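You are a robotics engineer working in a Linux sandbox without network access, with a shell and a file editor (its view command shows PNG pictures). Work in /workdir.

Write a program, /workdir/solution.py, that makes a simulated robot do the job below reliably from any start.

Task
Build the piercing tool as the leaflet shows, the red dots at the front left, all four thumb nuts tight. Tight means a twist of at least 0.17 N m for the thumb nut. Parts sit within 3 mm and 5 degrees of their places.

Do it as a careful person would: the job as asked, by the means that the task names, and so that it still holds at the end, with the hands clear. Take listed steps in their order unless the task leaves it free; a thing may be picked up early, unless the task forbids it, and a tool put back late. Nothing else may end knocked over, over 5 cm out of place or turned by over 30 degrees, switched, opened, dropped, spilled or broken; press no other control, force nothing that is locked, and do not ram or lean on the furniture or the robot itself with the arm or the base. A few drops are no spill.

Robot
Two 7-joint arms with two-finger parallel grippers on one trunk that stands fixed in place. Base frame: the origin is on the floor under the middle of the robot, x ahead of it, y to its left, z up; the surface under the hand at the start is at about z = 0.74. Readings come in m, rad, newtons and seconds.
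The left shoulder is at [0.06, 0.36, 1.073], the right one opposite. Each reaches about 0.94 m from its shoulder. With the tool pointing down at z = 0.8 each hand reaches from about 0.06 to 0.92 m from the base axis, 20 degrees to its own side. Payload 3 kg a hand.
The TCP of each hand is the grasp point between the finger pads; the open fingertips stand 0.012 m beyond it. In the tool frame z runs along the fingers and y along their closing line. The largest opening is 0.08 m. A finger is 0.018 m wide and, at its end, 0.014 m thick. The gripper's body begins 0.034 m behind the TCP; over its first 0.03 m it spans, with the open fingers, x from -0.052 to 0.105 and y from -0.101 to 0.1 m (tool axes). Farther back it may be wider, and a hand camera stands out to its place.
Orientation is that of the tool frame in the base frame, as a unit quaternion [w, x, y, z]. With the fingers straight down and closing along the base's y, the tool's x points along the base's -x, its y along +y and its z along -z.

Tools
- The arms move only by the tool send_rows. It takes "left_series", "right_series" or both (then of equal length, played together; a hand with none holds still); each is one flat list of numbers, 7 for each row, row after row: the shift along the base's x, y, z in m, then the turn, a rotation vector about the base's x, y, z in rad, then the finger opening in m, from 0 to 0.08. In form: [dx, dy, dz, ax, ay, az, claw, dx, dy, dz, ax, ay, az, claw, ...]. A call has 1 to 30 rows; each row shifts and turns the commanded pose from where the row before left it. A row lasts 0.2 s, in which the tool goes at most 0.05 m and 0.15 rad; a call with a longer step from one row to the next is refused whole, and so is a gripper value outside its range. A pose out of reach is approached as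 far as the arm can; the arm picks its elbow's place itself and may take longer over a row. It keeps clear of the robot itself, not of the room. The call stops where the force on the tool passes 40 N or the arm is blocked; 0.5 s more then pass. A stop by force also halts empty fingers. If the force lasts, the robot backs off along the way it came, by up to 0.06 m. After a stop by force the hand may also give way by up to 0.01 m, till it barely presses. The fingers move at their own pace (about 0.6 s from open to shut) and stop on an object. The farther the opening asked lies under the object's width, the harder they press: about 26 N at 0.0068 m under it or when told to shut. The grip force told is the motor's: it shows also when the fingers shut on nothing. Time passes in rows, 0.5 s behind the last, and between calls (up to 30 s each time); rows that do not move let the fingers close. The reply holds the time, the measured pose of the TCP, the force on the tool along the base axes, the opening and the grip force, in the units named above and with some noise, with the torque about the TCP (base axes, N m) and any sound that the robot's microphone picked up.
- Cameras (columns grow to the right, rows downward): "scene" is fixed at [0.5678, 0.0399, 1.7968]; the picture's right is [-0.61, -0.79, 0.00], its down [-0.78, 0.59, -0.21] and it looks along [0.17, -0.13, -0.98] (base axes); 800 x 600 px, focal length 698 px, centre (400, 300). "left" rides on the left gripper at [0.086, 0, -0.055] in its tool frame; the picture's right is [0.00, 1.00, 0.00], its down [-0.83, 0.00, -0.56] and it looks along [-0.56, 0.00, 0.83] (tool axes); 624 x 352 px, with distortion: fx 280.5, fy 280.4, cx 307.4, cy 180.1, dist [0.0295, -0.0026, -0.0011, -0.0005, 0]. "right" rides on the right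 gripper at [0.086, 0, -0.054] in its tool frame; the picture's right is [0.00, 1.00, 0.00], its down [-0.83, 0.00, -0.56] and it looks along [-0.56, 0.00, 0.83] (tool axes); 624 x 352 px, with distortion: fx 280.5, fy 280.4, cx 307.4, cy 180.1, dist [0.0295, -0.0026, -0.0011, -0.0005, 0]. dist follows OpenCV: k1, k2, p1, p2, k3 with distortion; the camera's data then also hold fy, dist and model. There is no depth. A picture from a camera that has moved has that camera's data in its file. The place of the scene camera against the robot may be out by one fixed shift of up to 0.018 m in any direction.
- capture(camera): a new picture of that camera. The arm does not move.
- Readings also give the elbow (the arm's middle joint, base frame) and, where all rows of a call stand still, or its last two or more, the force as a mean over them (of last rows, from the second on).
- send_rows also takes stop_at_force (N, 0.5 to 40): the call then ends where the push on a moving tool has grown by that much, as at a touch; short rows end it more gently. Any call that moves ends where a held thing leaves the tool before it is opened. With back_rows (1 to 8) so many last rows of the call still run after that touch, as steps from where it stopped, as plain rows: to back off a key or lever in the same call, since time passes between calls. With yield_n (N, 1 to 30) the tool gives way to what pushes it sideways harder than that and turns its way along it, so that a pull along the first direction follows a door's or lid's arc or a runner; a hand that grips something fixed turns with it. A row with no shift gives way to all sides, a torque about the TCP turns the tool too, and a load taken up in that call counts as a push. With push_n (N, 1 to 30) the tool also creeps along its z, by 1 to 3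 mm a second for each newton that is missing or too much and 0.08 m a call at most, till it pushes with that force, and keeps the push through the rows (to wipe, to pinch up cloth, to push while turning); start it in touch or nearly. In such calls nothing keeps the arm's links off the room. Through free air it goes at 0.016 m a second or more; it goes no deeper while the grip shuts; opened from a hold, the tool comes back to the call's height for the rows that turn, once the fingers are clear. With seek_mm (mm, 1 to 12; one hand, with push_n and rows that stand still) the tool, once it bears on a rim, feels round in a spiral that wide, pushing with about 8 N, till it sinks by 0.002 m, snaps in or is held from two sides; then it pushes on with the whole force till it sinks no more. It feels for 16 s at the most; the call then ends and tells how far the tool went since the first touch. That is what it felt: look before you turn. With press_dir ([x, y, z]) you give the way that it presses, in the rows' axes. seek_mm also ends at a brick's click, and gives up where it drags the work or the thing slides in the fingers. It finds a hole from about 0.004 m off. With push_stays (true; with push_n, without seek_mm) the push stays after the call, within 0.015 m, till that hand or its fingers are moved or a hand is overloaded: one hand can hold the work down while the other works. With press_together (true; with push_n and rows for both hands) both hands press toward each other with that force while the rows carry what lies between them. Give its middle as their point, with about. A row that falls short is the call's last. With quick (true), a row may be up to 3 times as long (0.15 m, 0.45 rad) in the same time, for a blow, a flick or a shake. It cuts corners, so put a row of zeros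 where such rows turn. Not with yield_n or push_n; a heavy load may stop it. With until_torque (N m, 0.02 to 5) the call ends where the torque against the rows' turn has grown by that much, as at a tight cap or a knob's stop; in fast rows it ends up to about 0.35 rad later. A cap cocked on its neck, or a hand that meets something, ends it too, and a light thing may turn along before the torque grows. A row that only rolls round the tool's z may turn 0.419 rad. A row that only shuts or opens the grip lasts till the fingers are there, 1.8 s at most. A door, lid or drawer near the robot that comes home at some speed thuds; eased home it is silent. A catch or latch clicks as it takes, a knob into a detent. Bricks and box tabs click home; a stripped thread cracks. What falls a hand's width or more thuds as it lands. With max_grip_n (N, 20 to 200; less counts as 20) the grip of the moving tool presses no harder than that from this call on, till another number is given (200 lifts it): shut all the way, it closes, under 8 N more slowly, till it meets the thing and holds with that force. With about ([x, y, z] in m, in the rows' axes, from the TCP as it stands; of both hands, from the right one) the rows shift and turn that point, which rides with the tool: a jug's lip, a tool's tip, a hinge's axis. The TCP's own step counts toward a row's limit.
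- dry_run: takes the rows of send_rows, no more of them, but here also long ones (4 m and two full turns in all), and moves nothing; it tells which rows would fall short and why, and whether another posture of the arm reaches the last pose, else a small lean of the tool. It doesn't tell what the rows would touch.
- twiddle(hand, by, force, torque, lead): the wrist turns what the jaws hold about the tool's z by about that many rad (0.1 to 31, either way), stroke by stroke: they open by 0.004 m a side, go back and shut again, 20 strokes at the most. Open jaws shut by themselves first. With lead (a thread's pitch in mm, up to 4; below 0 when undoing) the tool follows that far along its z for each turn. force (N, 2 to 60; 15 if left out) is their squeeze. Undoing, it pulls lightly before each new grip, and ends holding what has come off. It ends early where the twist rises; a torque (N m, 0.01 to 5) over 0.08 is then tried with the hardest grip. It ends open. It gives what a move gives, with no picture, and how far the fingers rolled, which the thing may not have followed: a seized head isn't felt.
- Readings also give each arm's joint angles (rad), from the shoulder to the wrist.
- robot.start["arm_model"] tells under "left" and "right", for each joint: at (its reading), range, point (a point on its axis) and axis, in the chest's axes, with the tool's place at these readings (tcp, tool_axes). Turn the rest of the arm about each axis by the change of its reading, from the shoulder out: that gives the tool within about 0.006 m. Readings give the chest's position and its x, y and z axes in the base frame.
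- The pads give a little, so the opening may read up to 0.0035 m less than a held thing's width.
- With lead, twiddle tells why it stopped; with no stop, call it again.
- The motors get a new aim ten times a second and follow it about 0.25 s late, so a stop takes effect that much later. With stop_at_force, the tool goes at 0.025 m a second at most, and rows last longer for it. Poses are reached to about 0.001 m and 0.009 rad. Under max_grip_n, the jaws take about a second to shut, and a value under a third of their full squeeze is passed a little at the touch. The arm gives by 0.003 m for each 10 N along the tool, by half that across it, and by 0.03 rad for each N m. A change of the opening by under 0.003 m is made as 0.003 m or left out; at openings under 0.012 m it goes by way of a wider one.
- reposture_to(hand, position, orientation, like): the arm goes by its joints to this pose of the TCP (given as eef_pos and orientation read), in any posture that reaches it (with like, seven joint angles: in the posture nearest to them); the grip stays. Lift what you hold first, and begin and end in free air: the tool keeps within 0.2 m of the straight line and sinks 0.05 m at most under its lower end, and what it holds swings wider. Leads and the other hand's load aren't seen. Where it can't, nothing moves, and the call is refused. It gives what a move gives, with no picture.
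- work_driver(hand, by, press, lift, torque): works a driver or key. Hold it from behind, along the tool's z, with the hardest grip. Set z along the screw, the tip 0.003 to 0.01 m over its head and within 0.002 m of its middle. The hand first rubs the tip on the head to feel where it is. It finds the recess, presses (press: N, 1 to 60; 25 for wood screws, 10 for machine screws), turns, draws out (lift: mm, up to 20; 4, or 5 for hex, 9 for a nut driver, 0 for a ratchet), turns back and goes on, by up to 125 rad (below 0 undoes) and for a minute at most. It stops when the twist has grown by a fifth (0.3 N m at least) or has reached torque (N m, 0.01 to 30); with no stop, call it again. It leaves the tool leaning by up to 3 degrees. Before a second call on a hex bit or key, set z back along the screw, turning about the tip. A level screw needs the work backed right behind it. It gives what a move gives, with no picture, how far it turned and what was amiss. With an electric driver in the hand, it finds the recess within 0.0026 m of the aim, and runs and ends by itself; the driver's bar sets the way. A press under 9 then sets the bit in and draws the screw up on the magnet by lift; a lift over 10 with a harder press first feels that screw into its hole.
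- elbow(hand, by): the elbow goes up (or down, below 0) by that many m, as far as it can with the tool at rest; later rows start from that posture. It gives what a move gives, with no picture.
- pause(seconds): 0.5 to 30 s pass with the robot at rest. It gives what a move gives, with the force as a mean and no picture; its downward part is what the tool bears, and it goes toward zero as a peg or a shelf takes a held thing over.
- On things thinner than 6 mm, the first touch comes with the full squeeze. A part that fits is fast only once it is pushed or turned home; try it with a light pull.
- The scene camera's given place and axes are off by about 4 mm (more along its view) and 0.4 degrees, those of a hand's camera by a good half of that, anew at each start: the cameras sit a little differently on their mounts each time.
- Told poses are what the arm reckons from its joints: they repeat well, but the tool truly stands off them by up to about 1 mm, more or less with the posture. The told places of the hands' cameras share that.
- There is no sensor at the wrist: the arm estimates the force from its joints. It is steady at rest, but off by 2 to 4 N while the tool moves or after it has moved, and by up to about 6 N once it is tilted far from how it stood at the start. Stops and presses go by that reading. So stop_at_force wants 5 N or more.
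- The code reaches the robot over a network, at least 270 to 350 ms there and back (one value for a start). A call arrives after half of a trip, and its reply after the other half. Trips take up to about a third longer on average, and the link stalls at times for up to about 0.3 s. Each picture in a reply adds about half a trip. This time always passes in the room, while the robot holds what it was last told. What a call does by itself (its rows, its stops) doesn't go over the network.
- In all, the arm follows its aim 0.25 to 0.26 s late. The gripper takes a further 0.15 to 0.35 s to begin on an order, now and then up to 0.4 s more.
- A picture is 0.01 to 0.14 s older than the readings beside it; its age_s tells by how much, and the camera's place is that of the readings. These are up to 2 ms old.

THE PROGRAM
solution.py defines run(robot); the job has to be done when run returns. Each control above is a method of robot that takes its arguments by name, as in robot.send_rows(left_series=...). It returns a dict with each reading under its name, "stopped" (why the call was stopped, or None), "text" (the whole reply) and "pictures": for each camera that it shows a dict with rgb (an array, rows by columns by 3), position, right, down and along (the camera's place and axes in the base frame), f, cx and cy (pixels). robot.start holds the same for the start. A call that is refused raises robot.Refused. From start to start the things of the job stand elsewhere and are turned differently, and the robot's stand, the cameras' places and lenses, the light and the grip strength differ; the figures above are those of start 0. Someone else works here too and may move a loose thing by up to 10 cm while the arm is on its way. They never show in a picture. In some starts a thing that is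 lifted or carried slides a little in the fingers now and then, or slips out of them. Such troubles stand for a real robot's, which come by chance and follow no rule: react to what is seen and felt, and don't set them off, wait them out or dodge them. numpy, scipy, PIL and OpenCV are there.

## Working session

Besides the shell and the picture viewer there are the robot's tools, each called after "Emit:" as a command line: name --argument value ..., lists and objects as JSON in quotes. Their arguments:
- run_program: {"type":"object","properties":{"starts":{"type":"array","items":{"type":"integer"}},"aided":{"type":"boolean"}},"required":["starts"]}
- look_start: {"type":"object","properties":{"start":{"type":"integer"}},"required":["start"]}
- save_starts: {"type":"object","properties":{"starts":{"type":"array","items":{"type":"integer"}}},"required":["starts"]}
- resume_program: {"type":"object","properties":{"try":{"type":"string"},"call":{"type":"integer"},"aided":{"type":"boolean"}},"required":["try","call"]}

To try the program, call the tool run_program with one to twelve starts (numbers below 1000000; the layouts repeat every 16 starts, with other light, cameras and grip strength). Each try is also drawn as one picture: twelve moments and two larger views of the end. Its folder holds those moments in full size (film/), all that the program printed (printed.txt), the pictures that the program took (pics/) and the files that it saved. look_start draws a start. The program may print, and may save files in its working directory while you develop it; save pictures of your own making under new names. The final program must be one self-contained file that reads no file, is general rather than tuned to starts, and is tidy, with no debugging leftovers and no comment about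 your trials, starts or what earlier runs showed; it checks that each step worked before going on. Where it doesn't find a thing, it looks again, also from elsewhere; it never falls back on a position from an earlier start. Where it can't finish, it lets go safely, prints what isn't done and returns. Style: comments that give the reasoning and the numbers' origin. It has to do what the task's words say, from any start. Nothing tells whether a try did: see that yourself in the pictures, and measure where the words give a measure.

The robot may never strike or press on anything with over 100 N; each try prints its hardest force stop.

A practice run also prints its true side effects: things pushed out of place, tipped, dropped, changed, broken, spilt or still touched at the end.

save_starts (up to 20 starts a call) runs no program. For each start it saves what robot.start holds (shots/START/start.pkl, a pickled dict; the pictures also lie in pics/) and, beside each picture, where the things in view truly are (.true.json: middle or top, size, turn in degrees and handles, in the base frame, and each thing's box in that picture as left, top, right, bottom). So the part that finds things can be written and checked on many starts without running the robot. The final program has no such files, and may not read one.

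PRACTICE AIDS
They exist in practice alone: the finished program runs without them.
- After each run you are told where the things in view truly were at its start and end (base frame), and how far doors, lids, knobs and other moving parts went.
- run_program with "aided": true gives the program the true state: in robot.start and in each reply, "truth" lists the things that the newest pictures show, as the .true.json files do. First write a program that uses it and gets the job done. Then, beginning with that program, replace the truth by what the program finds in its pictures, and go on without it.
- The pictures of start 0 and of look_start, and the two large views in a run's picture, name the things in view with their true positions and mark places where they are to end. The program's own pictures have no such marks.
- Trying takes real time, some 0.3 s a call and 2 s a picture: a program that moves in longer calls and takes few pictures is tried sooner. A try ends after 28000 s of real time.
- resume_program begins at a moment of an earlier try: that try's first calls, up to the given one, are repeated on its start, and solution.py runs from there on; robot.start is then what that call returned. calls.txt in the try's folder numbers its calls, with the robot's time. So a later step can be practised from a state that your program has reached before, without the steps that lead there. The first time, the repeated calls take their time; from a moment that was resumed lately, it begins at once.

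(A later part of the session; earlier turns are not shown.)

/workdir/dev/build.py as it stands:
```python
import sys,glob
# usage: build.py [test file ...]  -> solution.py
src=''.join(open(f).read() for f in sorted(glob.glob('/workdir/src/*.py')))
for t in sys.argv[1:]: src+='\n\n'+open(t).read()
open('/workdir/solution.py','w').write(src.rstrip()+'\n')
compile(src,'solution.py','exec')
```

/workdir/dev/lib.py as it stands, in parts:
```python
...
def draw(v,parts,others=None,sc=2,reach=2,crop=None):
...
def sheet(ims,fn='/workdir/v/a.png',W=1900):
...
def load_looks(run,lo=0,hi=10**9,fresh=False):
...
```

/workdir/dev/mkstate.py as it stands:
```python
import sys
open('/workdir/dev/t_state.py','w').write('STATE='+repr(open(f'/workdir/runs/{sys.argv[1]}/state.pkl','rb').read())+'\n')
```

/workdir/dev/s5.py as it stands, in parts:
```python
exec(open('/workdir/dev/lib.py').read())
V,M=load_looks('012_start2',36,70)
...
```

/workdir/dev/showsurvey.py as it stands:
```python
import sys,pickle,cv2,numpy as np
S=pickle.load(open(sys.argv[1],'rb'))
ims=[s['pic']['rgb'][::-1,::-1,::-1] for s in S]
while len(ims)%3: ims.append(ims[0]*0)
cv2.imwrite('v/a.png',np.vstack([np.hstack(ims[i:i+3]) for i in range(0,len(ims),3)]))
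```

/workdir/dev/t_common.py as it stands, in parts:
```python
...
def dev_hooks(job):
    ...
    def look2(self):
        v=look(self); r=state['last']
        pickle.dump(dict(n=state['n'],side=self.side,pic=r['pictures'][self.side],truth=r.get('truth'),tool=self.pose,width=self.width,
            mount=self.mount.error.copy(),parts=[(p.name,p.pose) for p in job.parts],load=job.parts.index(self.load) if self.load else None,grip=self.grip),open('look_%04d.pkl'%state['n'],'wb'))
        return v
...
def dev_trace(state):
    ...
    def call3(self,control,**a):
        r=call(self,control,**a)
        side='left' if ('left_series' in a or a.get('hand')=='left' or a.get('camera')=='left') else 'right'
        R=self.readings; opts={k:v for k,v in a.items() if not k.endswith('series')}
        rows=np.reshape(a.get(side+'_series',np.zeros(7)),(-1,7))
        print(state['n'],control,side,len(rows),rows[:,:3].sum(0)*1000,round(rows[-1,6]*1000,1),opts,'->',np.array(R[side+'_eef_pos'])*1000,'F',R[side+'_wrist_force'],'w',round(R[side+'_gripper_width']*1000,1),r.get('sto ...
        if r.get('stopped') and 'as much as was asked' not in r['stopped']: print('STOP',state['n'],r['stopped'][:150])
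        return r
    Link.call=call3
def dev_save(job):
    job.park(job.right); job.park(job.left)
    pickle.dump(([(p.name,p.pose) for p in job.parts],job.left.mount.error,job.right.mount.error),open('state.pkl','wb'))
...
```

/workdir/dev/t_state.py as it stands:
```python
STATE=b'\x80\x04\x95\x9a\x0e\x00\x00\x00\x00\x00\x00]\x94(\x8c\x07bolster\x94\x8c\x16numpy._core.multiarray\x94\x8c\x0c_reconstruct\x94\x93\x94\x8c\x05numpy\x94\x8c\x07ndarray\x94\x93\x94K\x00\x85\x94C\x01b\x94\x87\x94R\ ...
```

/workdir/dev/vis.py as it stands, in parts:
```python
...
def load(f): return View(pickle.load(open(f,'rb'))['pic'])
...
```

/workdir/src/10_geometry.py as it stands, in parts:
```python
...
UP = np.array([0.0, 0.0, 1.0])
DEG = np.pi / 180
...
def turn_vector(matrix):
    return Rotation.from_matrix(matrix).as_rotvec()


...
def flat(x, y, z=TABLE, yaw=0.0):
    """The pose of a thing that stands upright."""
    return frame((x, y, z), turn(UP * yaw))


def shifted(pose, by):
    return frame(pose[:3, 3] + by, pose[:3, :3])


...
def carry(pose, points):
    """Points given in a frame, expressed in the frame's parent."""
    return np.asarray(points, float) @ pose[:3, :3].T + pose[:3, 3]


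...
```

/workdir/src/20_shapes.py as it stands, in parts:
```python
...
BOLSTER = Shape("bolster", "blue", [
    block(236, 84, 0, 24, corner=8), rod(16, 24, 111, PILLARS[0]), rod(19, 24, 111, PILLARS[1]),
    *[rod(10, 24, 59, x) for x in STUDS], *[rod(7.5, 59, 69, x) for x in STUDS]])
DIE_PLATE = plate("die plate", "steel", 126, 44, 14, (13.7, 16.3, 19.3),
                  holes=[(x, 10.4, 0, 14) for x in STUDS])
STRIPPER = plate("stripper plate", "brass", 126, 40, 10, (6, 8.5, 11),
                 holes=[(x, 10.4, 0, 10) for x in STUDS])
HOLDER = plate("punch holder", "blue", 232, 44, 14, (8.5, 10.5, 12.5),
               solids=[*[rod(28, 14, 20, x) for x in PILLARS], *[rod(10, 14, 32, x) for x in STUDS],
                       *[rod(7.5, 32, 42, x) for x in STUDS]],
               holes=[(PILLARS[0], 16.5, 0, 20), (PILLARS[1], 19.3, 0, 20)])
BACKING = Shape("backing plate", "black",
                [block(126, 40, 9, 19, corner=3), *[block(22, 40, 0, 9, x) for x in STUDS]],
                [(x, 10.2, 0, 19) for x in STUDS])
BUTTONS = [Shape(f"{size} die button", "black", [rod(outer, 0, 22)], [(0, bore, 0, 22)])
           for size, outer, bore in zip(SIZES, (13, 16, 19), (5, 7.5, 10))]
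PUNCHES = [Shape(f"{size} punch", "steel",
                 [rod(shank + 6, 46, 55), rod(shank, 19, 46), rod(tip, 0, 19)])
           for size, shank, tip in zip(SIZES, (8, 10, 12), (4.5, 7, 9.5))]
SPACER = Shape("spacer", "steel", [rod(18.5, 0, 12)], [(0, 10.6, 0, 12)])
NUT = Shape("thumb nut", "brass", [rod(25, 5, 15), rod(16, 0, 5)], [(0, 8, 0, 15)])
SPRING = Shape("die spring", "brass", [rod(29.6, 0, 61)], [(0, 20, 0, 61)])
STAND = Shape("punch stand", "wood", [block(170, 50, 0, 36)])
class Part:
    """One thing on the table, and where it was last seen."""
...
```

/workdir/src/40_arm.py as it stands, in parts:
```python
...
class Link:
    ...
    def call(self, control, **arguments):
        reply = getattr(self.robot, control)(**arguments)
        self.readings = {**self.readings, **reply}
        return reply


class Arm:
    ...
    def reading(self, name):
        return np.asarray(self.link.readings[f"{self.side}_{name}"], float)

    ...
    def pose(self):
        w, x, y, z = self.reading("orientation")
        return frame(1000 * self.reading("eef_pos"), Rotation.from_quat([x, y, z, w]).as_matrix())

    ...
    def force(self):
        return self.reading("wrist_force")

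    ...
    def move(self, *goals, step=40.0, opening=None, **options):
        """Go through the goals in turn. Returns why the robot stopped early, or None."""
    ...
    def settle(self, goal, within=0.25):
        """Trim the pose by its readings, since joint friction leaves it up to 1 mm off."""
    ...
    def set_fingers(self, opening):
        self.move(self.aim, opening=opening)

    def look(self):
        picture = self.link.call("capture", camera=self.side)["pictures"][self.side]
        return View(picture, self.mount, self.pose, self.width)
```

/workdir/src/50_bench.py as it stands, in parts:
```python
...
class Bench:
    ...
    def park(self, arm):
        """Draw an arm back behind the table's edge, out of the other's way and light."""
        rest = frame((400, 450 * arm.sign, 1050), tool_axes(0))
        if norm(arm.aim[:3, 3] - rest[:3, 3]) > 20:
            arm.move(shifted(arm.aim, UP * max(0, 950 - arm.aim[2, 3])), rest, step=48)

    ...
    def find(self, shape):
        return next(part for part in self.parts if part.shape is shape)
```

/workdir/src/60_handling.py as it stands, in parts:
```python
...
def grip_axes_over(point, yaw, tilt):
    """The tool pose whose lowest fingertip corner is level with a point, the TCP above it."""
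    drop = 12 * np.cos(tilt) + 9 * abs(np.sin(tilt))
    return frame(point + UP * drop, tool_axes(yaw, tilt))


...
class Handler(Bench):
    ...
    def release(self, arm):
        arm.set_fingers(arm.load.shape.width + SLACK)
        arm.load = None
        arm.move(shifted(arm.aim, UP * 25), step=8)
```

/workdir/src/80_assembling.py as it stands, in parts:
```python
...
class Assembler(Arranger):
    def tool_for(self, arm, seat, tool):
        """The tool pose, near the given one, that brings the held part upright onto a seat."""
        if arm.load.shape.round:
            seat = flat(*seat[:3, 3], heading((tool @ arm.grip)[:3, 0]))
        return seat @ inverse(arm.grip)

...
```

```bash
cd /workdir && cat runs/015_start0/trace.txt | cut -c1-330; cat > dev/looks.py <<'EOF'
exec(open('/workdir/dev/lib.py').read())
run=sys.argv[1]; ns=[int(a) for a in sys.argv[2:]]
V,M=load_looks(run)
ims=[]
for v in V:
    if ns and v.n not in ns: continue
    v.mount.error=v.d['mount']
    im=draw(v,v.parts if os.environ.get('D','1')=='1' else [],sc=int(os.environ.get('SC',2)) if 'SC' in os.environ else 1.5)
    cv2.putText(im,str(v.n),(5,25),0,0.8,(0,255,255),2); ims.append(im)
sheet(ims)
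EOF
SC=3 python3 dev/looks.py 015_start0 13 31; ls runs/015_start0/look*
```

```text
1 send_rows right 12 [ 430.88  169.83 -226.  ] 80.0 {} -> [ 832.3 -277.6  822.9] F [0.6, -2.3, -0.1] w 79.2  
2 send_rows right 4 [  0.     0.   -36.68] 80.0 {} -> [ 832.1 -277.3  786.2] F [0.9, -1.3, 0.6] w 79.2  
3 capture right 1 [0. 0. 0.] 0.0 {'camera': 'right'} -> [ 832.1 -277.3  786.2] F [0.9, -1.3, 0.6] w 79.2  {'taken': ''}
4 send_rows right 1 [ -0.29   0.22 -10.  ] 54.0 {} -> [ 831.5 -277.2  776.4] F [0.4, -0.7, 1.0] w 54.3  
5 send_rows right 5 [  0.   0. -20.] 54.0 {'stop_at_force': 10} -> [ 831.7 -278.5  756.1] F [0.7, 0.1, 0.9] w 54.3  
6 send_rows right 1 [0. 0. 0.] 0.0 {} -> [ 832.3 -277.7  756.4] F [0.6, -0.3, 0.7] w 44.0  
7 send_rows right 3 [ 0.  0. 15.] 0.0 {} -> [ 831.6 -277.6  770.8] F [1.5, -1.3, -5.0] w 44.0  
8 send_rows right 5 [  0.     0.   111.08] 0.0 {} -> [ 831.7 -278.   881.4] F [0.8, -1.3, -4.5] w 44.0  
9 send_rows right 11 [-133.3   232.38    0.  ] 0.0 {} -> [699.1 -45.9 882.7] F [1.1, -1.4, -3.9] w 44.0  
10 send_rows right 5 [  0.   0. -50.] 0.0 {} -> [698.5 -45.8 832.2] F [0.9, -0.7, -3.5] w 44.0  
11 capture right 1 [0. 0. 0.] 0.0 {'camera': 'right'} -> [698.5 -45.8 832.2] F [0.9, -0.7, -3.5] w 44.0  {'taken': ''}
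12 send_rows right 2 [-0.32 -1.04 -2.65] 0.0 {} -> [698.1 -47.1 829.6] F [0.7, -1.6, -4.2] w 44.0  
13 send_rows right 7 [ 0.  0. -7.] 0.0 {'stop_at_force': 6} -> [697.7 -47.1 822.4] F [0.7, -1.4, -4.5] w 44.0  
14 send_rows right 22 [  0.   0. -43.] 0.0 {'stop_at_force': 8} -> [698.3 -47.  781.5] F [-0.4, -2.4, 2.6] w 44.0  
15 send_rows right 1 [0. 0. 0.] 54.0 {} -> [698.4 -46.9 781.6] F [1.3, -1.4, 1.2] w 53.9  
16 send_rows right 4 [ 0.  0. 25.] 54.0 {} -> [697.9 -46.9 802.7] F [2.0, -1.6, 0.4] w 53.9  
17 send_rows right 17 [-298.37 -403.09  245.25] 54.0 {} -> [ 399.1 -450.  1049.2] F [0.8, -1.0, 0.1] w 53.9  
18 send_rows left 22 [ 277.64 -264.95 -227.5 ] 80.0 {} -> [678.2 185.9 824.3] F [-0.2, -0.2, 1.3] w 79.8  
19 send_rows left 3 [  0.    -0.   -24.09] 80.0 {} -> [676.6 186.3 800.4] F [-0.9, -0.2, 0.1] w 79.8  
20 capture left 1 [0. 0. 0.] 0.0 {'camera': 'left'} -> [676.6 186.3 800.4] F [-0.9, -0.2, 0.1] w 79.8  {'taken': ''}
21 send_rows left 1 [ -0.6   -0.13 -10.  ] 23.0 {} -> [675.8 186.  790.1] F [-0.8, 0.5, 0.1] w 22.8  
22 send_rows left 5 [  0.   0. -20.] 23.0 {'stop_at_force': 10} -> [676.1 185.5 770.7] F [0.5, -1.2, 0.2] w 22.8  
23 send_rows left 1 [ 1.24 -0.28 -1.79] 23.0 {} -> [677.5 185.9 768.1] F [-0.2, 0.0, 0.6] w 22.8  
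24 send_rows left 1 [-0.16 -0.68  0.81] 23.0 {} -> [676.6 185.2 768.2] F [0.8, 1.2, 0.2] w 22.8  
25 send_rows left 1 [0.74 0.02 0.71] 23.0 {} -> [677.  185.1 769.6] F [-0.4, -0.3, -0.4] w 22.8  
26 send_rows left 1 [0. 0. 0.] 0.0 {} -> [677.  185.3 769.9] F [0.6, -0.2, -0.3] w 12.7  
27 send_rows left 3 [ 0.  0. 15.] 0.0 {} -> [677.4 185.2 784. ] F [0.2, -0.3, -1.7] w 12.7  
28 send_rows left 5 [  0.     0.   116.99] 0.0 {} -> [677.3 185.2 900.7] F [-0.7, 0.5, -0.1] w 12.7  
29 send_rows left 11 [  21.66 -205.98    0.  ] 0.0 {} -> [699.8 -20.7 901.5] F [-0.3, 0.1, -1.3] w 12.7  
30 send_rows left 8 [  0.  -0. -87.] 0.0 {} -> [699.2 -20.6 814.6] F [-0.8, -1.1, 0.1] w 12.7  
31 capture left 1 [0. 0. 0.] 0.0 {'camera': 'left'} -> [699.2 -20.6 814.6] F [-0.8, -1.1, 0.1] w 12.7  {'taken': ''}
32 send_rows left 2 [-0.21 -0.3  -3.1 ] 0.0 {} -> [699.6 -20.4 811.9] F [-0.4, -0.2, 0.4] w 12.7  
33 send_rows left 7 [ 0.  0. -7.] 0.0 {'stop_at_force': 6} -> [699.2 -20.8 807.8] F [0.1, -0.7, 1.6] w 12.7 stopped in row 7 (left hand): the force on the tool changed by as much as was asked; the commanded pose now lies on the row's line, as far along as the tool got {'stopped in row 7 (left hand)': "the force on the tool chang
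34 send_rows left 1 [0 0 0] 0 {'push_n': 8, 'seek_mm': 3, 'press_dir': [0, 0, -1]} -> [697.7 -21.6 801.6] F [-0.1, -0.4, 0.8] w 12.7 stopped in row 1 (left hand): it sank and bears again, or is held from two sides; the commanded pose is now the measured one {'the left tool went since the first touch': [-0.0015, -0.0009, -0.006],
35 send_rows left 5 [ 0.   0.  -8.8] 0.0 {'stop_at_force': 8} -> [697.9 -21.8 801.6] F [-0.3, 0.1, 0.1] w 12.7 stopped in row 4 (left hand): the force on the tool changed by as much as was asked; the commanded pose now lies on the row's line, as far along as the tool got {'stopped in row 4 (left hand)': "the force on the tool ch
36 send_rows left 16 [-297.9  471.8  248.4] 0.0 {} -> [ 401.   449.2 1049.9] F [0.7, 0.1, -1.4] w 12.7  
runs/015_start0/look_0003.pkl
runs/015_start0/look_0011.pkl
runs/015_start0/look_0020.pkl
runs/015_start0/look_0031.pkl
```

```bash
cd /workdir && SC=3 D=0 python3 dev/looks.py 015_start0 11 31; python3 - <<'EOF'
exec(open('/workdir/dev/lib.py').read())
V,M=load_looks('015_start0')
for v in V:
    print(v.n,[(t['name'],t['centre'],t.get('size'),t.get('foot_top_z')) for t in v.d['truth'] if t['name'] in('die plate','bolster','small die button')])
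EOF
```

```text
3 [('bolster', [0.698, -0.047, 0.796], [0.236, 0.084, 0.112], [0.74, 0.852]), ('die plate', [0.832, -0.278, 0.747], [0.126, 0.044, 0.014], [0.74, 0.754]), ('small die button', [0.678, 0.186, 0.751], [0.014, 0.014, 0.022], [0.74, 0.762])]
11 [('bolster', [0.698, -0.047, 0.796], [0.236, 0.084, 0.112], [0.74, 0.852]), ('die plate', [0.699, -0.046, 0.822], [0.126, 0.044, 0.014], [0.815, 0.829]), ('small die button', [0.678, 0.186, 0.751], [0.014, 0.014, 0.022], [0.74, 0.762])]
20 [('bolster', [0.698, -0.047, 0.796], [0.236, 0.084, 0.112], [0.74, 0.852]), ('die plate', [0.698, -0.047, 0.772], [0.126, 0.044, 0.014], [0.765, 0.779]), ('small die button', [0.678, 0.186, 0.751], [0.014, 0.014, 0.022], [0.74, 0.762])]
31 [('bolster', [0.698, -0.047, 0.796], [0.236, 0.084, 0.112], [0.74, 0.852]), ('die plate', [0.698, -0.047, 0.772], [0.126, 0.044, 0.014], [0.765, 0.779]), ('small die button', [0.7, -0.02, 0.795], [0.014, 0.014, 0.022], [0.784, 0.806])]
```

View /workdir/v/a.png

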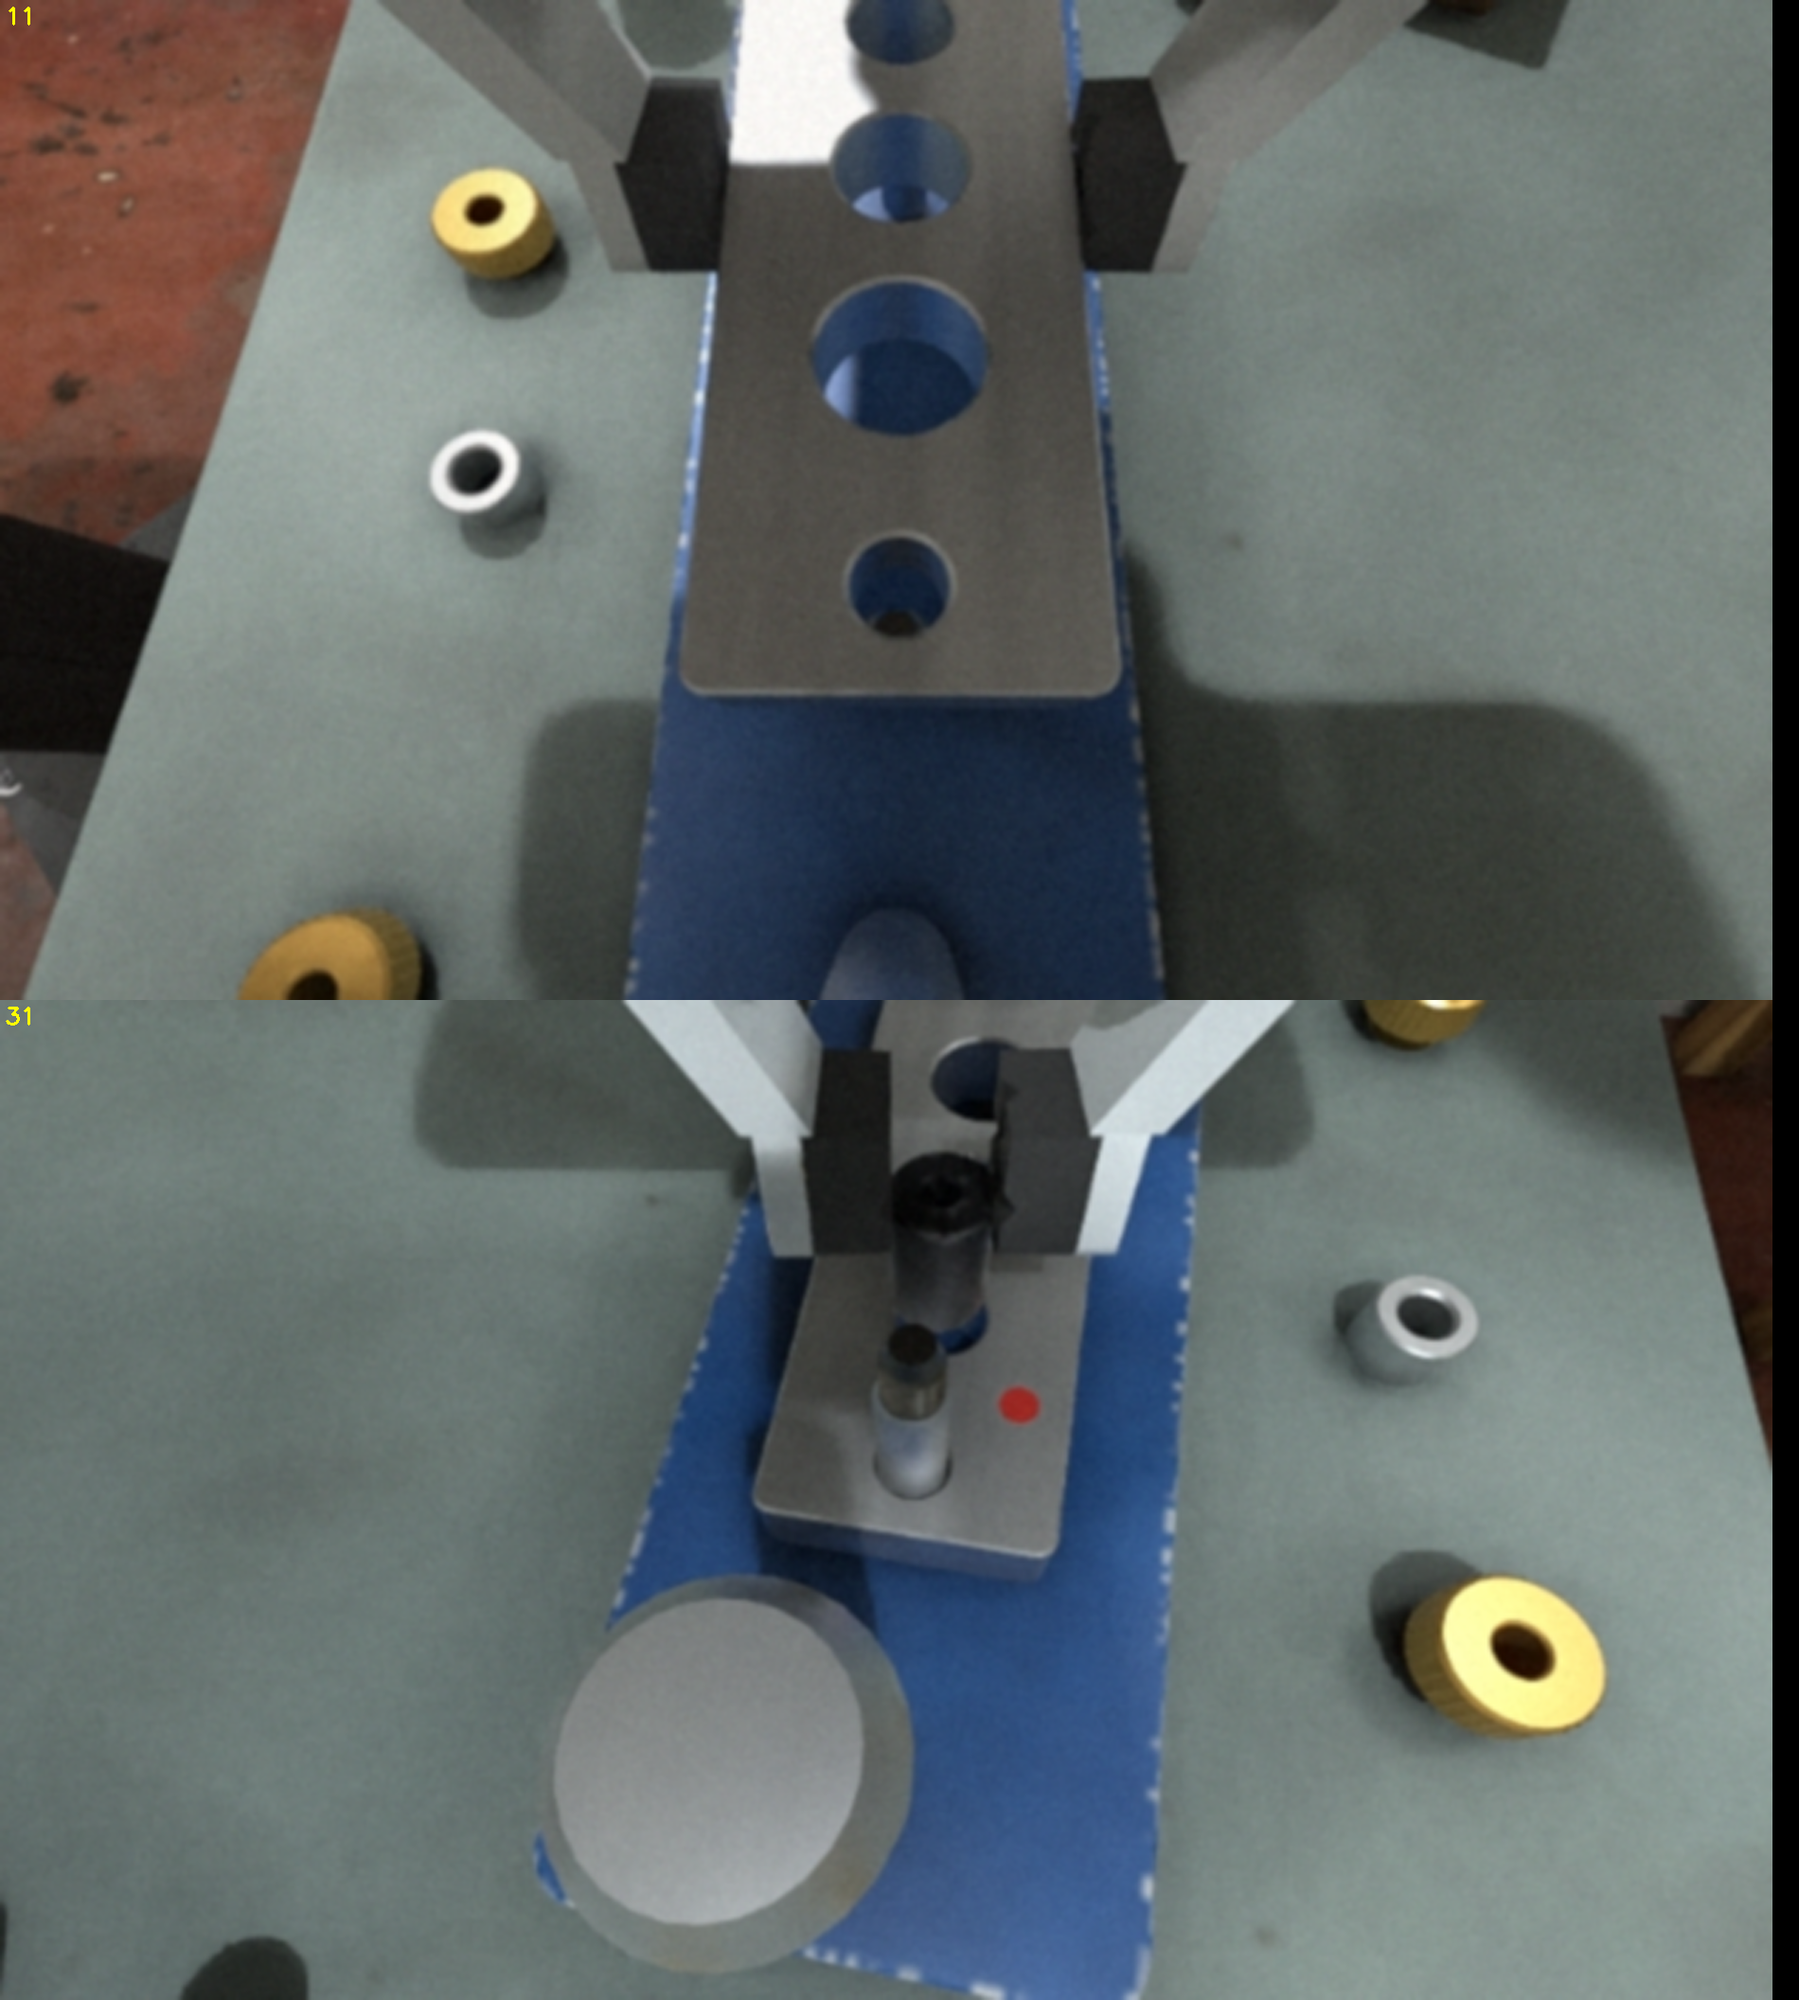

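```bash
cd /workdir && python3 - <<'EOF'
p='dev/t_common.py'; s=open(p).read()
s=s.replace("grip=self.grip),open","grip=self.grip,state=dev_state(job)),open")
s=s[:s.index('def dev_save')]+'''def dev_state(job):
    ix=job.parts.index
    return pickle.dumps(dict(parts=[(p.name,p.pose) for p in job.parts],built=[ix(p) for p in getattr(job,'built',[])],
        arms=[(a.mount.error,ix(a.load) if a.load else None,a.grip,a.opening) for a in (job.left,job.right)]))
def dev_save(job):
    if not (job.left.load or job.right.load): job.park(job.right); job.park(job.left)
    open('state.pkl','wb').write(dev_state(job))
def dev_load(job,state):
    SH={s.name:s for s in [BOLSTER,DIE_PLATE,STRIPPER,HOLDER,BACKING,*BUTTONS,*PUNCHES,SPACER,NUT,SPRING,STAND]}
    d=pickle.loads(state)
    if isinstance(d,tuple): d=dict(parts=d[0],built=[],arms=[(m,None,None,80.) for m in d[1:]])
    job.parts=[Part(SH[n],T) for n,T in d['parts']]; job.built=[job.parts[i] for i in d['built']]
    for a,(m,l,g,o) in zip((job.left,job.right),d['arms']):
        a.mount.error=m; a.load=None if l is None else job.parts[l]; a.grip=g; a.opening=o
'''
s=s.replace("r.get('stopped') or '',{k:v for k,v in r.items() if k not in","(r.get('stopped') or '')[:90],{k:v for k,v in r.items() if not k.startswith('stopped') and k!='taken' and k not in")
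open(p,'w').write(s)
open('dev/mkstate.py','w').write('''import sys,pickle
d=f'/workdir/runs/{sys.argv[1]}/'
st=pickle.load(open(d+'look_%04d.pkl'%int(sys.argv[2]),'rb'))['state'] if len(sys.argv)>2 else open(d+'state.pkl','rb').read()
open('/workdir/dev/t_state.py','w').write('STATE='+repr(st)+'\\n')
L=open(d+'calls.txt').read().strip().split('\\n'); print('calls',len(L),L[-1])
''')
exec(open('/workdir/dev/lib.py').read())
d=pickle.load(open('runs/015_start0/look_0031.pkl','rb'))
seen={}
for v in load_looks('015_start0')[0]:
    for t in v.d['truth']: seen[t['name']]=t
for t in seen.values(): print(t)
old=pickle.load(open('runs/013_start0/state.pkl','rb'))
st=dict(parts=d['parts'],built=[i for i,(n,_) in enumerate(d['parts']) if n=='die plate'],arms=[(old[1],d['load'],d['grip'],0.),(old[2],None,None,54.)])
open('/workdir/dev/t_state.py','w').write('STATE='+repr(pickle.dumps(st))+'\n')
EOF
cat > dev/t_b.py <<'EOF'
def run(robot):
    job=Assembler(robot); st=dev_hooks(job); dev_trace(st); t=time.time(); dev_load(job,STATE)
    arm=job.left; seat=job.find(DIE_PLATE).pose@flat(-26,0,0); seat=shifted(seat,np.array([-0.11,-0.62,0.83]))
    tool=job.tool_for(arm,seat,arm.pose)
    for h in [17,15,14,13,12,11,10,9,8,7,6,5,4,3,2,1,0,-1,-2,-3,-4,-5,-6,-7,-8]:
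        s=arm.move(shifted(tool,UP*h),step=1); r=arm.link.call('pause',seconds=0.5)
        print(h,(arm.pose@arm.grip)[:3,3]-seat[:3,3],arm.force,s,arm.width,[k for k in r if 'sound' in k or 'click' in k], r['text'][r['text'].find('chest axes')+60:][:200].replace('\n',' '))
        if s or arm.force[2]>30: break
    arm.look()
    arm.move(shifted(tool,UP*0),step=1); print((arm.pose@arm.grip)[:3,3]-seat[:3,3],arm.force)
    job.release(arm); arm.look()
EOF
python3 dev/build.py dev/t_common.py dev/t_state.py dev/t_b.py
```

```text
{'name': 'bolster', 'centre': [0.698, -0.047, 0.796], 'size': [0.236, 0.084, 0.112], 'yaw': -91.0, 'tilt': 0, 'foot_top_z': [0.74, 0.852]}
{'name': 'die plate', 'centre': [0.698, -0.047, 0.772], 'size': [0.126, 0.044, 0.014], 'yaw': -91.0, 'tilt': 0, 'foot_top_z': [0.765, 0.779]}
{'name': 'small die button', 'centre': [0.7, -0.02, 0.795], 'size': [0.014, 0.014, 0.022], 'yaw': -6.0, 'tilt': 0, 'foot_top_z': [0.784, 0.806]}
{'name': 'small punch', 'centre': [0.881, 0.172, 0.773], 'size': [0.014, 0.014, 0.055], 'yaw': -118.0, 'tilt': 0, 'foot_top_z': [0.746, 0.801]}
{'name': 'medium die button', 'centre': [0.79, 0.16, 0.751], 'size': [0.016, 0.016, 0.022], 'yaw': -105.0, 'tilt': 0, 'foot_top_z': [0.74, 0.762]}
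{'name': 'medium punch', 'centre': [0.857, 0.128, 0.773], 'size': [0.016, 0.016, 0.055], 'yaw': -118.0, 'tilt': 0, 'foot_top_z': [0.746, 0.801]}
{'name': 'large die button', 'centre': [0.782, 0.107, 0.751], 'size': [0.02, 0.02, 0.022], 'yaw': -69.0, 'tilt': 0, 'foot_top_z': [0.74, 0.762]}
{'name': 'large punch', 'centre': [0.904, 0.216, 0.773], 'size': [0.018, 0.018, 0.055], 'yaw': -118.0, 'tilt': 0, 'foot_top_z': [0.746, 0.801]}
{'name': 'spacer', 'centre': [0.679, 0.127, 0.746], 'size': [0.019, 0.019, 0.012], 'yaw': -55.0, 'tilt': 0, 'foot_top_z': [0.74, 0.752]}
{'name': 'stripper plate', 'centre': [0.75, -0.371, 0.745], 'size': [0.126, 0.04, 0.01], 'yaw': -88.0, 'tilt': 0, 'foot_top_z': [0.74, 0.75]}
{'name': 'die spring', 'centre': [0.719, 0.175, 0.77], 'size': [0.03, 0.03, 0.061], 'yaw': -81.0, 'tilt': 0, 'foot_top_z': [0.74, 0.801]}
{'name': 'punch holder', 'centre': [0.767, -0.509, 0.761], 'size': [0.232, 0.044, 0.042], 'yaw': -16.0, 'tilt': 0, 'foot_top_z': [0.74, 0.782]}
{'name': 'backing plate', 'centre': [0.654, -0.356, 0.75], 'size': [0.126, 0.04, 0.019], 'yaw': -126.0, 'tilt': 0, 'foot_top_z': [0.74, 0.759]}
{'name': 'thumb nut', 'centre': [0.6, 0.011, 0.747], 'size': [0.025, 0.025, 0.015], 'yaw': -20.0, 'tilt': 0, 'foot_top_z': [0.74, 0.755]}
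```

Emit:
resume_program --try "015_start0" --call 188 --aided true

```text
start 0: the program ran to its end; ended at 436 s after 55 calls; force stops 0; side effects: none; picture: runs/016_start0/film.png
truly, at the start (base frame, m): bolster middle [0.793, -0.109, 0.796], turned -82.0 degrees; die plate middle [0.901, -0.27, 0.747], turned -92.0 degrees; small die button middle [0.678, 0.186, 0.751], turned -86.0 degrees; small punch middle [0.881, 0.172, 0.773], turned -118.0 degrees; medium die button middle [0.754, 0.067, 0.751], turned -124.0 degrees; medium punch middle [0.857, 0.128, 0.773], turned -118.0 degrees; large die button middle [0.782, 0.107, 0.751], turned -69.0 degrees; large punch middle [0.904, 0.216, 0.773], turned -118.0 degrees; spacer middle [0.608, -0.054, 0.746], turned -90.0 degrees; spacer middle [0.679, 0.127, 0.746], turned -55.0 degrees; stripper plate middle [0.75, -0.371, 0.745], turned -88.0 degrees; die spring middle [0.624, 0.12, 0.77], turned -118.0 degrees; die spring middle [0.719, 0.175, 0.77], turned -81.0 degrees; punch holder middle [0.767, -0.509, 0.761], turned -16.0 degrees; backing plate middle [0.654, -0.356, 0.75], turned -126.0 degrees; thumb nut middle [0.703, -0.031, 0.747], turned -60.0 degrees
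truly, at the end (base frame, m): bolster middle [0.699, -0.047, 0.796], turned -91.0 degrees; die plate middle [0.699, -0.047, 0.772], turned -91.0 degrees; small die button middle [0.699, -0.021, 0.783], turned -5.0 degrees; small punch middle [0.881, 0.172, 0.773], turned -118.0 degrees; medium die button middle [0.79, 0.16, 0.751], turned -105.0 degrees; medium punch middle [0.857, 0.128, 0.773], turned -118.0 degrees; large die button middle [0.782, 0.107, 0.751], turned -69.0 degrees; large punch middle [0.904, 0.216, 0.773], turned -118.0 degrees; spacer middle [0.608, -0.054, 0.746], turned -90.0 degrees; spacer middle [0.679, 0.127, 0.746], turned -55.0 degrees; stripper plate middle [0.75, -0.371, 0.745], turned -88.0 degrees; die spring middle [0.624, 0.12, 0.77], turned -118.0 degrees; die spring middle [0.719, 0.175, 0.77], turned -81.0 degrees; punch holder middle [0.767, -0.509, 0.761], turned -16.0 degrees; backing plate middle [0.654, -0.356, 0.75], turned -126.0 degrees; thumb nut middle [0.6, 0.011, 0.747], turned -20.0 degrees
17 [ 0.    0.05 17.37] [-1.3  0.1  0. ] None 12.7 [] 0]]
15 [ 0.16 -0.01 14.77] [-0.7  0.9 -0.4] None 12.7 [] 0]]
14 [ 0.1  -0.05 13.77] [-0.7  0.7 -0.5] None 12.7 [] 0]]
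13 [ 0.06 -0.11 12.97] [-0.6  0.6 -2.4] None 12.7 [] 0]]
12 [ 0.01 -0.07 12.97] [-1.1  1.1  1.5] None 12.7 [] 0.0, 1.0]]
11 [ 0.1  -0.06 12.97] [-1.6  1.6  3.2] None 12.7 [] 0.0, 1.0]]
10 [ 0.2  -0.16 12.67] [-2.2  2.1  4.9] None 12.7 [] 0.0, 1.0]]
9 [ 0.2  -0.26 12.67] [-2.8  2.5  5.4] None 12.7 [] 0.0, 1.0]]
8 [ 0.2  -0.55 11.17] [-1.5  2.1  4.7] None 12.7 [] 0.0, 1.0]]
7 [ 0.2  -0.56 11.07] [-2.7  3.3  7.4] None 12.7 [] 03, 0.0001, 1.0]]
6 [ 0.2  -0.66 10.97] [-3.3  3.7  9.2] None 12.7 [] 03, 0.0001, 1.0]]
5 [ 0.2  -1.06 10.97] [-3.4  3.5 10.6] None 12.7 [] 03, 0.0001, 1.0]]
4 [ 0.21 -1.15 10.87] [-2.6  1.5 10.1] None 12.7 [] 0.0, 1.0]]
3 [ 0.31 -1.05  9.57] [-2.2  1.5 10.5] None 12.7 [] 0.0, 1.0]]
2 [ 0.31 -0.85  8.67] [-2.3  1.2 11. ] None 12.7 [] 0.0, 1.0]]
1 [ 0.31 -0.85  8.67] [-3.   1.6 12.7] None 12.7 [] 0.0, 1.0]]
0 [ 0.31 -0.95  8.67] [-3.6  2.1 14.5] None 12.7 [] 0.0, 1.0]]
-1 [ 0.45 -1.08  8.47] [-4.   2.3 16. ] None 12.7 [] 0.0, 1.0]]
-2 [ 0.51 -1.55  7.37] [-4.6  2.4 16.5] None 12.7 [] 0.0, 1.0]]
-3 [ 0.51 -1.85  6.87] [-5.   2.3 17.1] None 12.7 [] 0.0, 1.0]]
-4 [ 0.7  -2.03  6.27] [-3.   1.2 16.4] None 12.7 [] 0.0, 1.0]]
-5 [ 0.7  -2.03  6.07] [-4.2  2.1 18.6] None 12.7 [] 0.0, 1.0]]
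-6 [ 0.75 -1.96  5.97] [-5.1  2.9 20.6] None 12.7 [] 06, 0.0001, 1.0]]
-7 [ 0.7  -1.93  5.77] [-5.1  2.8 20.7] None 12.7 [] 06, 0.0001, 1.0]]
-8 [ 0.62 -1.93  5.17] [-8.5  5.1 22.8] None 12.7 [] 07, 0.0001, 1.0]]
[ 0.52 -1.83  4.97] [-2.   0.6  9. ]
```

```bash
cd /workdir && python3 dev/mkstate.py 016_start0 55; cat > dev/t_b.py <<'EOF'
def run(robot):
    job=Assembler(robot); st=dev_hooks(job); dev_trace(st); t=time.time(); dev_load(job,STATE)
    arm=job.left; top=carry(job.find(DIE_PLATE).pose,(-26,0,22.8))
    tool=grip_axes_over(top,-np.pi/2,0)
    arm.move(shifted(tool,UP*30),opening=0); arm.move(shifted(tool,UP*10)); arm.settle(shifted(tool,UP*10))
    for h in range(8,-20,-1):
        s=arm.move(shifted(tool,UP*h),step=1); r=arm.link.readings
        print(h,arm.pose[:3,3]-tool[:3,3],arm.force,s,arm.width, r['text'][r['text'].find('chest axes'):].partition('\n')[2][:200].replace('\n',' '))
        if s or arm.force[2]>33: break
    arm.move(shifted(tool,UP*30),step=5,opening=40); arm.look()
EOF
python3 dev/build.py dev/t_common.py dev/t_state.py dev/t_b.py
```

```text
calls 243 243 435.7 s capture
```

Emit:
resume_program --try "016_start0" --call 243 --aided true

```text
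start 0: the program ran to its end; ended at 469 s after 31 calls; force stops 1, the hardest at 40 N; side effects: none; picture: runs/017_start0/film.png
truly, at the start (base frame, m): bolster middle [0.793, -0.109, 0.796], turned -82.0 degrees; die plate middle [0.901, -0.27, 0.747], turned -92.0 degrees; small die button middle [0.678, 0.186, 0.751], turned -86.0 degrees; small punch middle [0.881, 0.172, 0.773], turned -118.0 degrees; medium die button middle [0.754, 0.067, 0.751], turned -124.0 degrees; medium punch middle [0.857, 0.128, 0.773], turned -118.0 degrees; large die button middle [0.782, 0.107, 0.751], turned -69.0 degrees; large punch middle [0.904, 0.216, 0.773], turned -118.0 degrees; spacer middle [0.608, -0.054, 0.746], turned -90.0 degrees; spacer middle [0.679, 0.127, 0.746], turned -55.0 degrees; stripper plate middle [0.75, -0.371, 0.745], turned -88.0 degrees; die spring middle [0.624, 0.12, 0.77], turned -118.0 degrees; die spring middle [0.719, 0.175, 0.77], turned -81.0 degrees; punch holder middle [0.767, -0.509, 0.761], turned -16.0 degrees; backing plate middle [0.654, -0.356, 0.75], turned -126.0 degrees; thumb nut middle [0.703, -0.031, 0.747], turned -60.0 degrees
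truly, at the end (base frame, m): bolster middle [0.699, -0.047, 0.796], turned -91.0 degrees; die plate middle [0.699, -0.047, 0.772], turned -91.0 degrees; small die button middle [0.699, -0.021, 0.776], turned -5.0 degrees; small punch middle [0.881, 0.172, 0.773], turned -118.0 degrees; medium die button middle [0.79, 0.16, 0.751], turned -105.0 degrees; medium punch middle [0.857, 0.128, 0.773], turned -118.0 degrees; large die button middle [0.782, 0.107, 0.751], turned -69.0 degrees; large punch middle [0.904, 0.216, 0.773], turned -118.0 degrees; spacer middle [0.608, -0.054, 0.746], turned -90.0 degrees; spacer middle [0.679, 0.127, 0.746], turned -55.0 degrees; stripper plate middle [0.75, -0.371, 0.745], turned -88.0 degrees; die spring middle [0.624, 0.12, 0.77], turned -118.0 degrees; die spring middle [0.719, 0.175, 0.77], turned -81.0 degrees; punch holder middle [0.767, -0.509, 0.761], turned -16.0 degrees; backing plate middle [0.654, -0.356, 0.75], turned -126.0 degrees; thumb nut middle [0.6, 0.011, 0.747], turned -20.0 degrees
8 [ 0.46 -0.14  8.1 ] [-0.6 -0.9  0.8] None 0.0 
7 [ 0.56 -0.14  7.8 ] [-0.3 -1.   1.8] None 0.0 
6 [ 0.56 -0.14  7.8 ] [-1.5 -0.3  4.5] None 0.0 
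5 [ 0.56 -0.14  7.8 ] [-2.1  0.2  6. ] None 0.0 
4 [ 0.66 -0.14  7.7 ] [-3.   0.8  8. ] None 0.0 
3 [ 0.66 -0.14  7.7 ] [-3.9  1.2  9.7] None 0.0 
2 [ 0.66 -0.14  7.7 ] [-4.7  1.7 11.4] None 0.0 
1 [ 0.66 -0.14  7.7 ] [-5.2  2.2 13.2] None 0.0 
0 [ 0.76 -0.14  7.6 ] [-6.   2.8 15.2] None 0.0 
-1 [ 0.96 -0.04  7.6 ] [-6.6  3.2 16.8] None 0.0 
-2 [0.96 0.06 7.1 ] [-5.   2.5 17.9] None 0.0 
-3 [0.96 0.06 7.1 ] [-4.8  2.4 17.6] None 0.0 
-4 [1.06 0.06 7.1 ] [-8.3  4.1 20.7] None 0.0 
-5 [1.26 0.16 6.9 ] [-8.9  4.7 21.9] None 0.0 
-6 [1.16 0.16 6.9 ] [-6.3  4.6 22.9] None 0.0 
-7 [1.26 0.16 6.7 ] [-9.6  6.8 25.8] None 0.0 
-8 [0.96 0.56 6.  ] [-9.   6.3 26. ] None 0.0 
-9 [0.86 0.66 5.6 ] [-11.1   7.8  27.9] None 0.0 
-10 [0.36 0.66 5.2 ] [-11.1   7.8  27.5] None 0.0 
-11 [0.16 1.06 2.4 ] [-10.5   8.8  26.3] None 0.0 
-12 [0.16 1.06 2.2 ] [-12.8  10.3  27.3] None 0.0 
-13 [0.26 1.06 1.9 ] [-13.7  10.9  29. ] None 0.0 
STOP 29 stopped in row 1 (left hand): the force on the tool passed its limit at 40 N (the readings are from after the stop); the commanded pose is now the mea
-14 [1.56 0.46 0.4 ] [ 0.9 -0.4  3.5] stopped in row 1 (left hand): the force on the tool passed its limit at 40 N (the readings are from after the stop); the commanded pose is now the measured one 9.700000000000001 stops so far: 1, the hardest at 40 N stopped in row 1 (left hand): the force on the tool passed its limit at 40 N (the readings are from after the stop); the commanded pose is now the measured one
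```

```bash
cd /workdir && python3 - <<'EOF'
import pickle
d=pickle.load(open('runs/015_start0/look_0031.pkl','rb'))
old=pickle.load(open('runs/013_start0/state.pkl','rb'))
st=dict(parts=d['parts'],built=[i for i,(n,_) in enumerate(d['parts']) if n=='die plate'],arms=[(old[1],d['load'],d['grip'],0.),(old[2],None,None,54.)])
open('/workdir/dev/t_state.py','w').write('STATE='+repr(pickle.dumps(st))+'\n')
EOF
cat > dev/t_b.py <<'EOF'
def run(robot):
    job=Assembler(robot); st=dev_hooks(job); dev_trace(st); t=time.time(); dev_load(job,STATE)
    arm=job.left; seat=job.find(DIE_PLATE).pose@flat(-26,0,0); seat=shifted(seat,np.array([-0.11,-0.62,0.83]))
    tool=job.tool_for(arm,seat,arm.pose)
    def tell(w): r=arm.link.readings; print(w,r['time_s'],(arm.pose@arm.grip)[:3,3]-seat[:3,3],turn_vector(arm.pose[:3,:3]@tool[:3,:3].T)/DEG,arm.force,arm.width,r['text'][r['text'].find('chest axes'):].partition('\n')[2][:300].replace('\n',' '))
    arm.move(shifted(tool,UP*16),step=1); tell('above')
    arm.move(shifted(tool,UP*12),step=1); tell('in')
    arm.link.call("send_rows", push_n=25, seek_mm=2, press_dir=[0, 0, -1], left_series=[0]*7); arm.aim=arm.pose; tell('seek')
    arm.look()
    job.release(arm); arm.look()
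EOF
python3 dev/build.py dev/t_common.py dev/t_state.py dev/t_b.py
```

```text
(no output)
```

Emit:
resume_program --try "015_start0" --call 188 --aided true

```text
start 0: the program ran to its end; ended at 380 s after 7 calls; force stops 0; side effects: none; picture: runs/018_start0/film.png
truly, at the start (base frame, m): bolster middle [0.793, -0.109, 0.796], turned -82.0 degrees; die plate middle [0.901, -0.27, 0.747], turned -92.0 degrees; small die button middle [0.678, 0.186, 0.751], turned -86.0 degrees; small punch middle [0.881, 0.172, 0.773], turned -118.0 degrees; medium die button middle [0.754, 0.067, 0.751], turned -124.0 degrees; medium punch middle [0.857, 0.128, 0.773], turned -118.0 degrees; large die button middle [0.782, 0.107, 0.751], turned -69.0 degrees; large punch middle [0.904, 0.216, 0.773], turned -118.0 degrees; spacer middle [0.608, -0.054, 0.746], turned -90.0 degrees; spacer middle [0.679, 0.127, 0.746], turned -55.0 degrees; stripper plate middle [0.75, -0.371, 0.745], turned -88.0 degrees; die spring middle [0.624, 0.12, 0.77], turned -118.0 degrees; die spring middle [0.719, 0.175, 0.77], turned -81.0 degrees; punch holder middle [0.767, -0.509, 0.761], turned -16.0 degrees; backing plate middle [0.654, -0.356, 0.75], turned -126.0 degrees; thumb nut middle [0.703, -0.031, 0.747], turned -60.0 degrees
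truly, at the end (base frame, m): bolster middle [0.698, -0.047, 0.796], turned -91.0 degrees; die plate middle [0.698, -0.047, 0.772], turned -91.0 degrees; small die button middle [0.699, -0.021, 0.783], turned -5.0 degrees; small punch middle [0.881, 0.172, 0.773], turned -118.0 degrees; medium die button middle [0.79, 0.16, 0.751], turned -105.0 degrees; medium punch middle [0.857, 0.128, 0.773], turned -118.0 degrees; large die button middle [0.782, 0.107, 0.751], turned -69.0 degrees; large punch middle [0.904, 0.216, 0.773], turned -118.0 degrees; spacer middle [0.608, -0.054, 0.746], turned -90.0 degrees; spacer middle [0.679, 0.127, 0.746], turned -55.0 degrees; stripper plate middle [0.75, -0.371, 0.745], turned -88.0 degrees; die spring middle [0.624, 0.12, 0.77], turned -118.0 degrees; die spring middle [0.719, 0.175, 0.77], turned -81.0 degrees; punch holder middle [0.767, -0.509, 0.761], turned -16.0 degrees; backing plate middle [0.654, -0.356, 0.75], turned -126.0 degrees; thumb nut middle [0.6, 0.011, 0.747], turned -20.0 degrees
above 370.3 [-0.19 -0.07 16.17] [ 0.09 -0.01  0.02] [-1.   0.2  0.2] 12.7 
in 371.9 [ 0.01  0.03 12.77] [ 0.09 -0.01  0.02] [-0.6  0.5  2.3] 12.7 
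STOP 3 stopped in row 1 (left hand): it sank and bears again, or is held from two sides; the commanded pose is now the measured one
seek 376.0 [ 0.35 -1.76  5.27] [-0.28 -0.45  0.05] [ 0.6 -1.7  0.6] 12.7 stopped in row 1 (left hand): it sank and bears again, or is held from two sides; the commanded pose is now the measured one
```

```bash
cd /workdir && python3 dev/mkstate.py 018_start0 7; cat > dev/t_b.py <<'EOF'
def run(robot):
    job=Assembler(robot); st=dev_hooks(job); dev_trace(st); t=time.time(); dev_load(job,STATE)
    arm=job.left; top=carry(job.find(DIE_PLATE).pose,(-26,0,22.8))
    tool=grip_axes_over(top,-np.pi/2,0)
    arm.move(shifted(tool,UP*30),opening=0); arm.move(shifted(tool,UP*10)); arm.settle(shifted(tool,UP*10))
    for h in range(8,-20,-1):
        F=arm.force*(1,1,0)
        s=arm.move(shifted(arm.aim,-UP*1.5+0.35*F*(h<7)),step=5); r=arm.link.readings
        print(h,arm.aim[:3,3]-tool[:3,3],arm.pose[:3,3]-tool[:3,3],turn_vector(arm.pose[:3,:3]@tool[:3,:3].T)/DEG,arm.force,arm.reading('ft_torque'),s,arm.width, r['text'][r['text'].find('chest axes'):].partition('\n')[2][:200].replace('\n',' '))
        if s or arm.force[2]>33: break
    arm.look()
    arm.move(shifted(tool,UP*30),step=5); arm.set_fingers(40); arm.look()
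EOF
python3 dev/build.py dev/t_common.py dev/t_state.py dev/t_b.py
```

```text
calls 195 195 380.0 s capture
```

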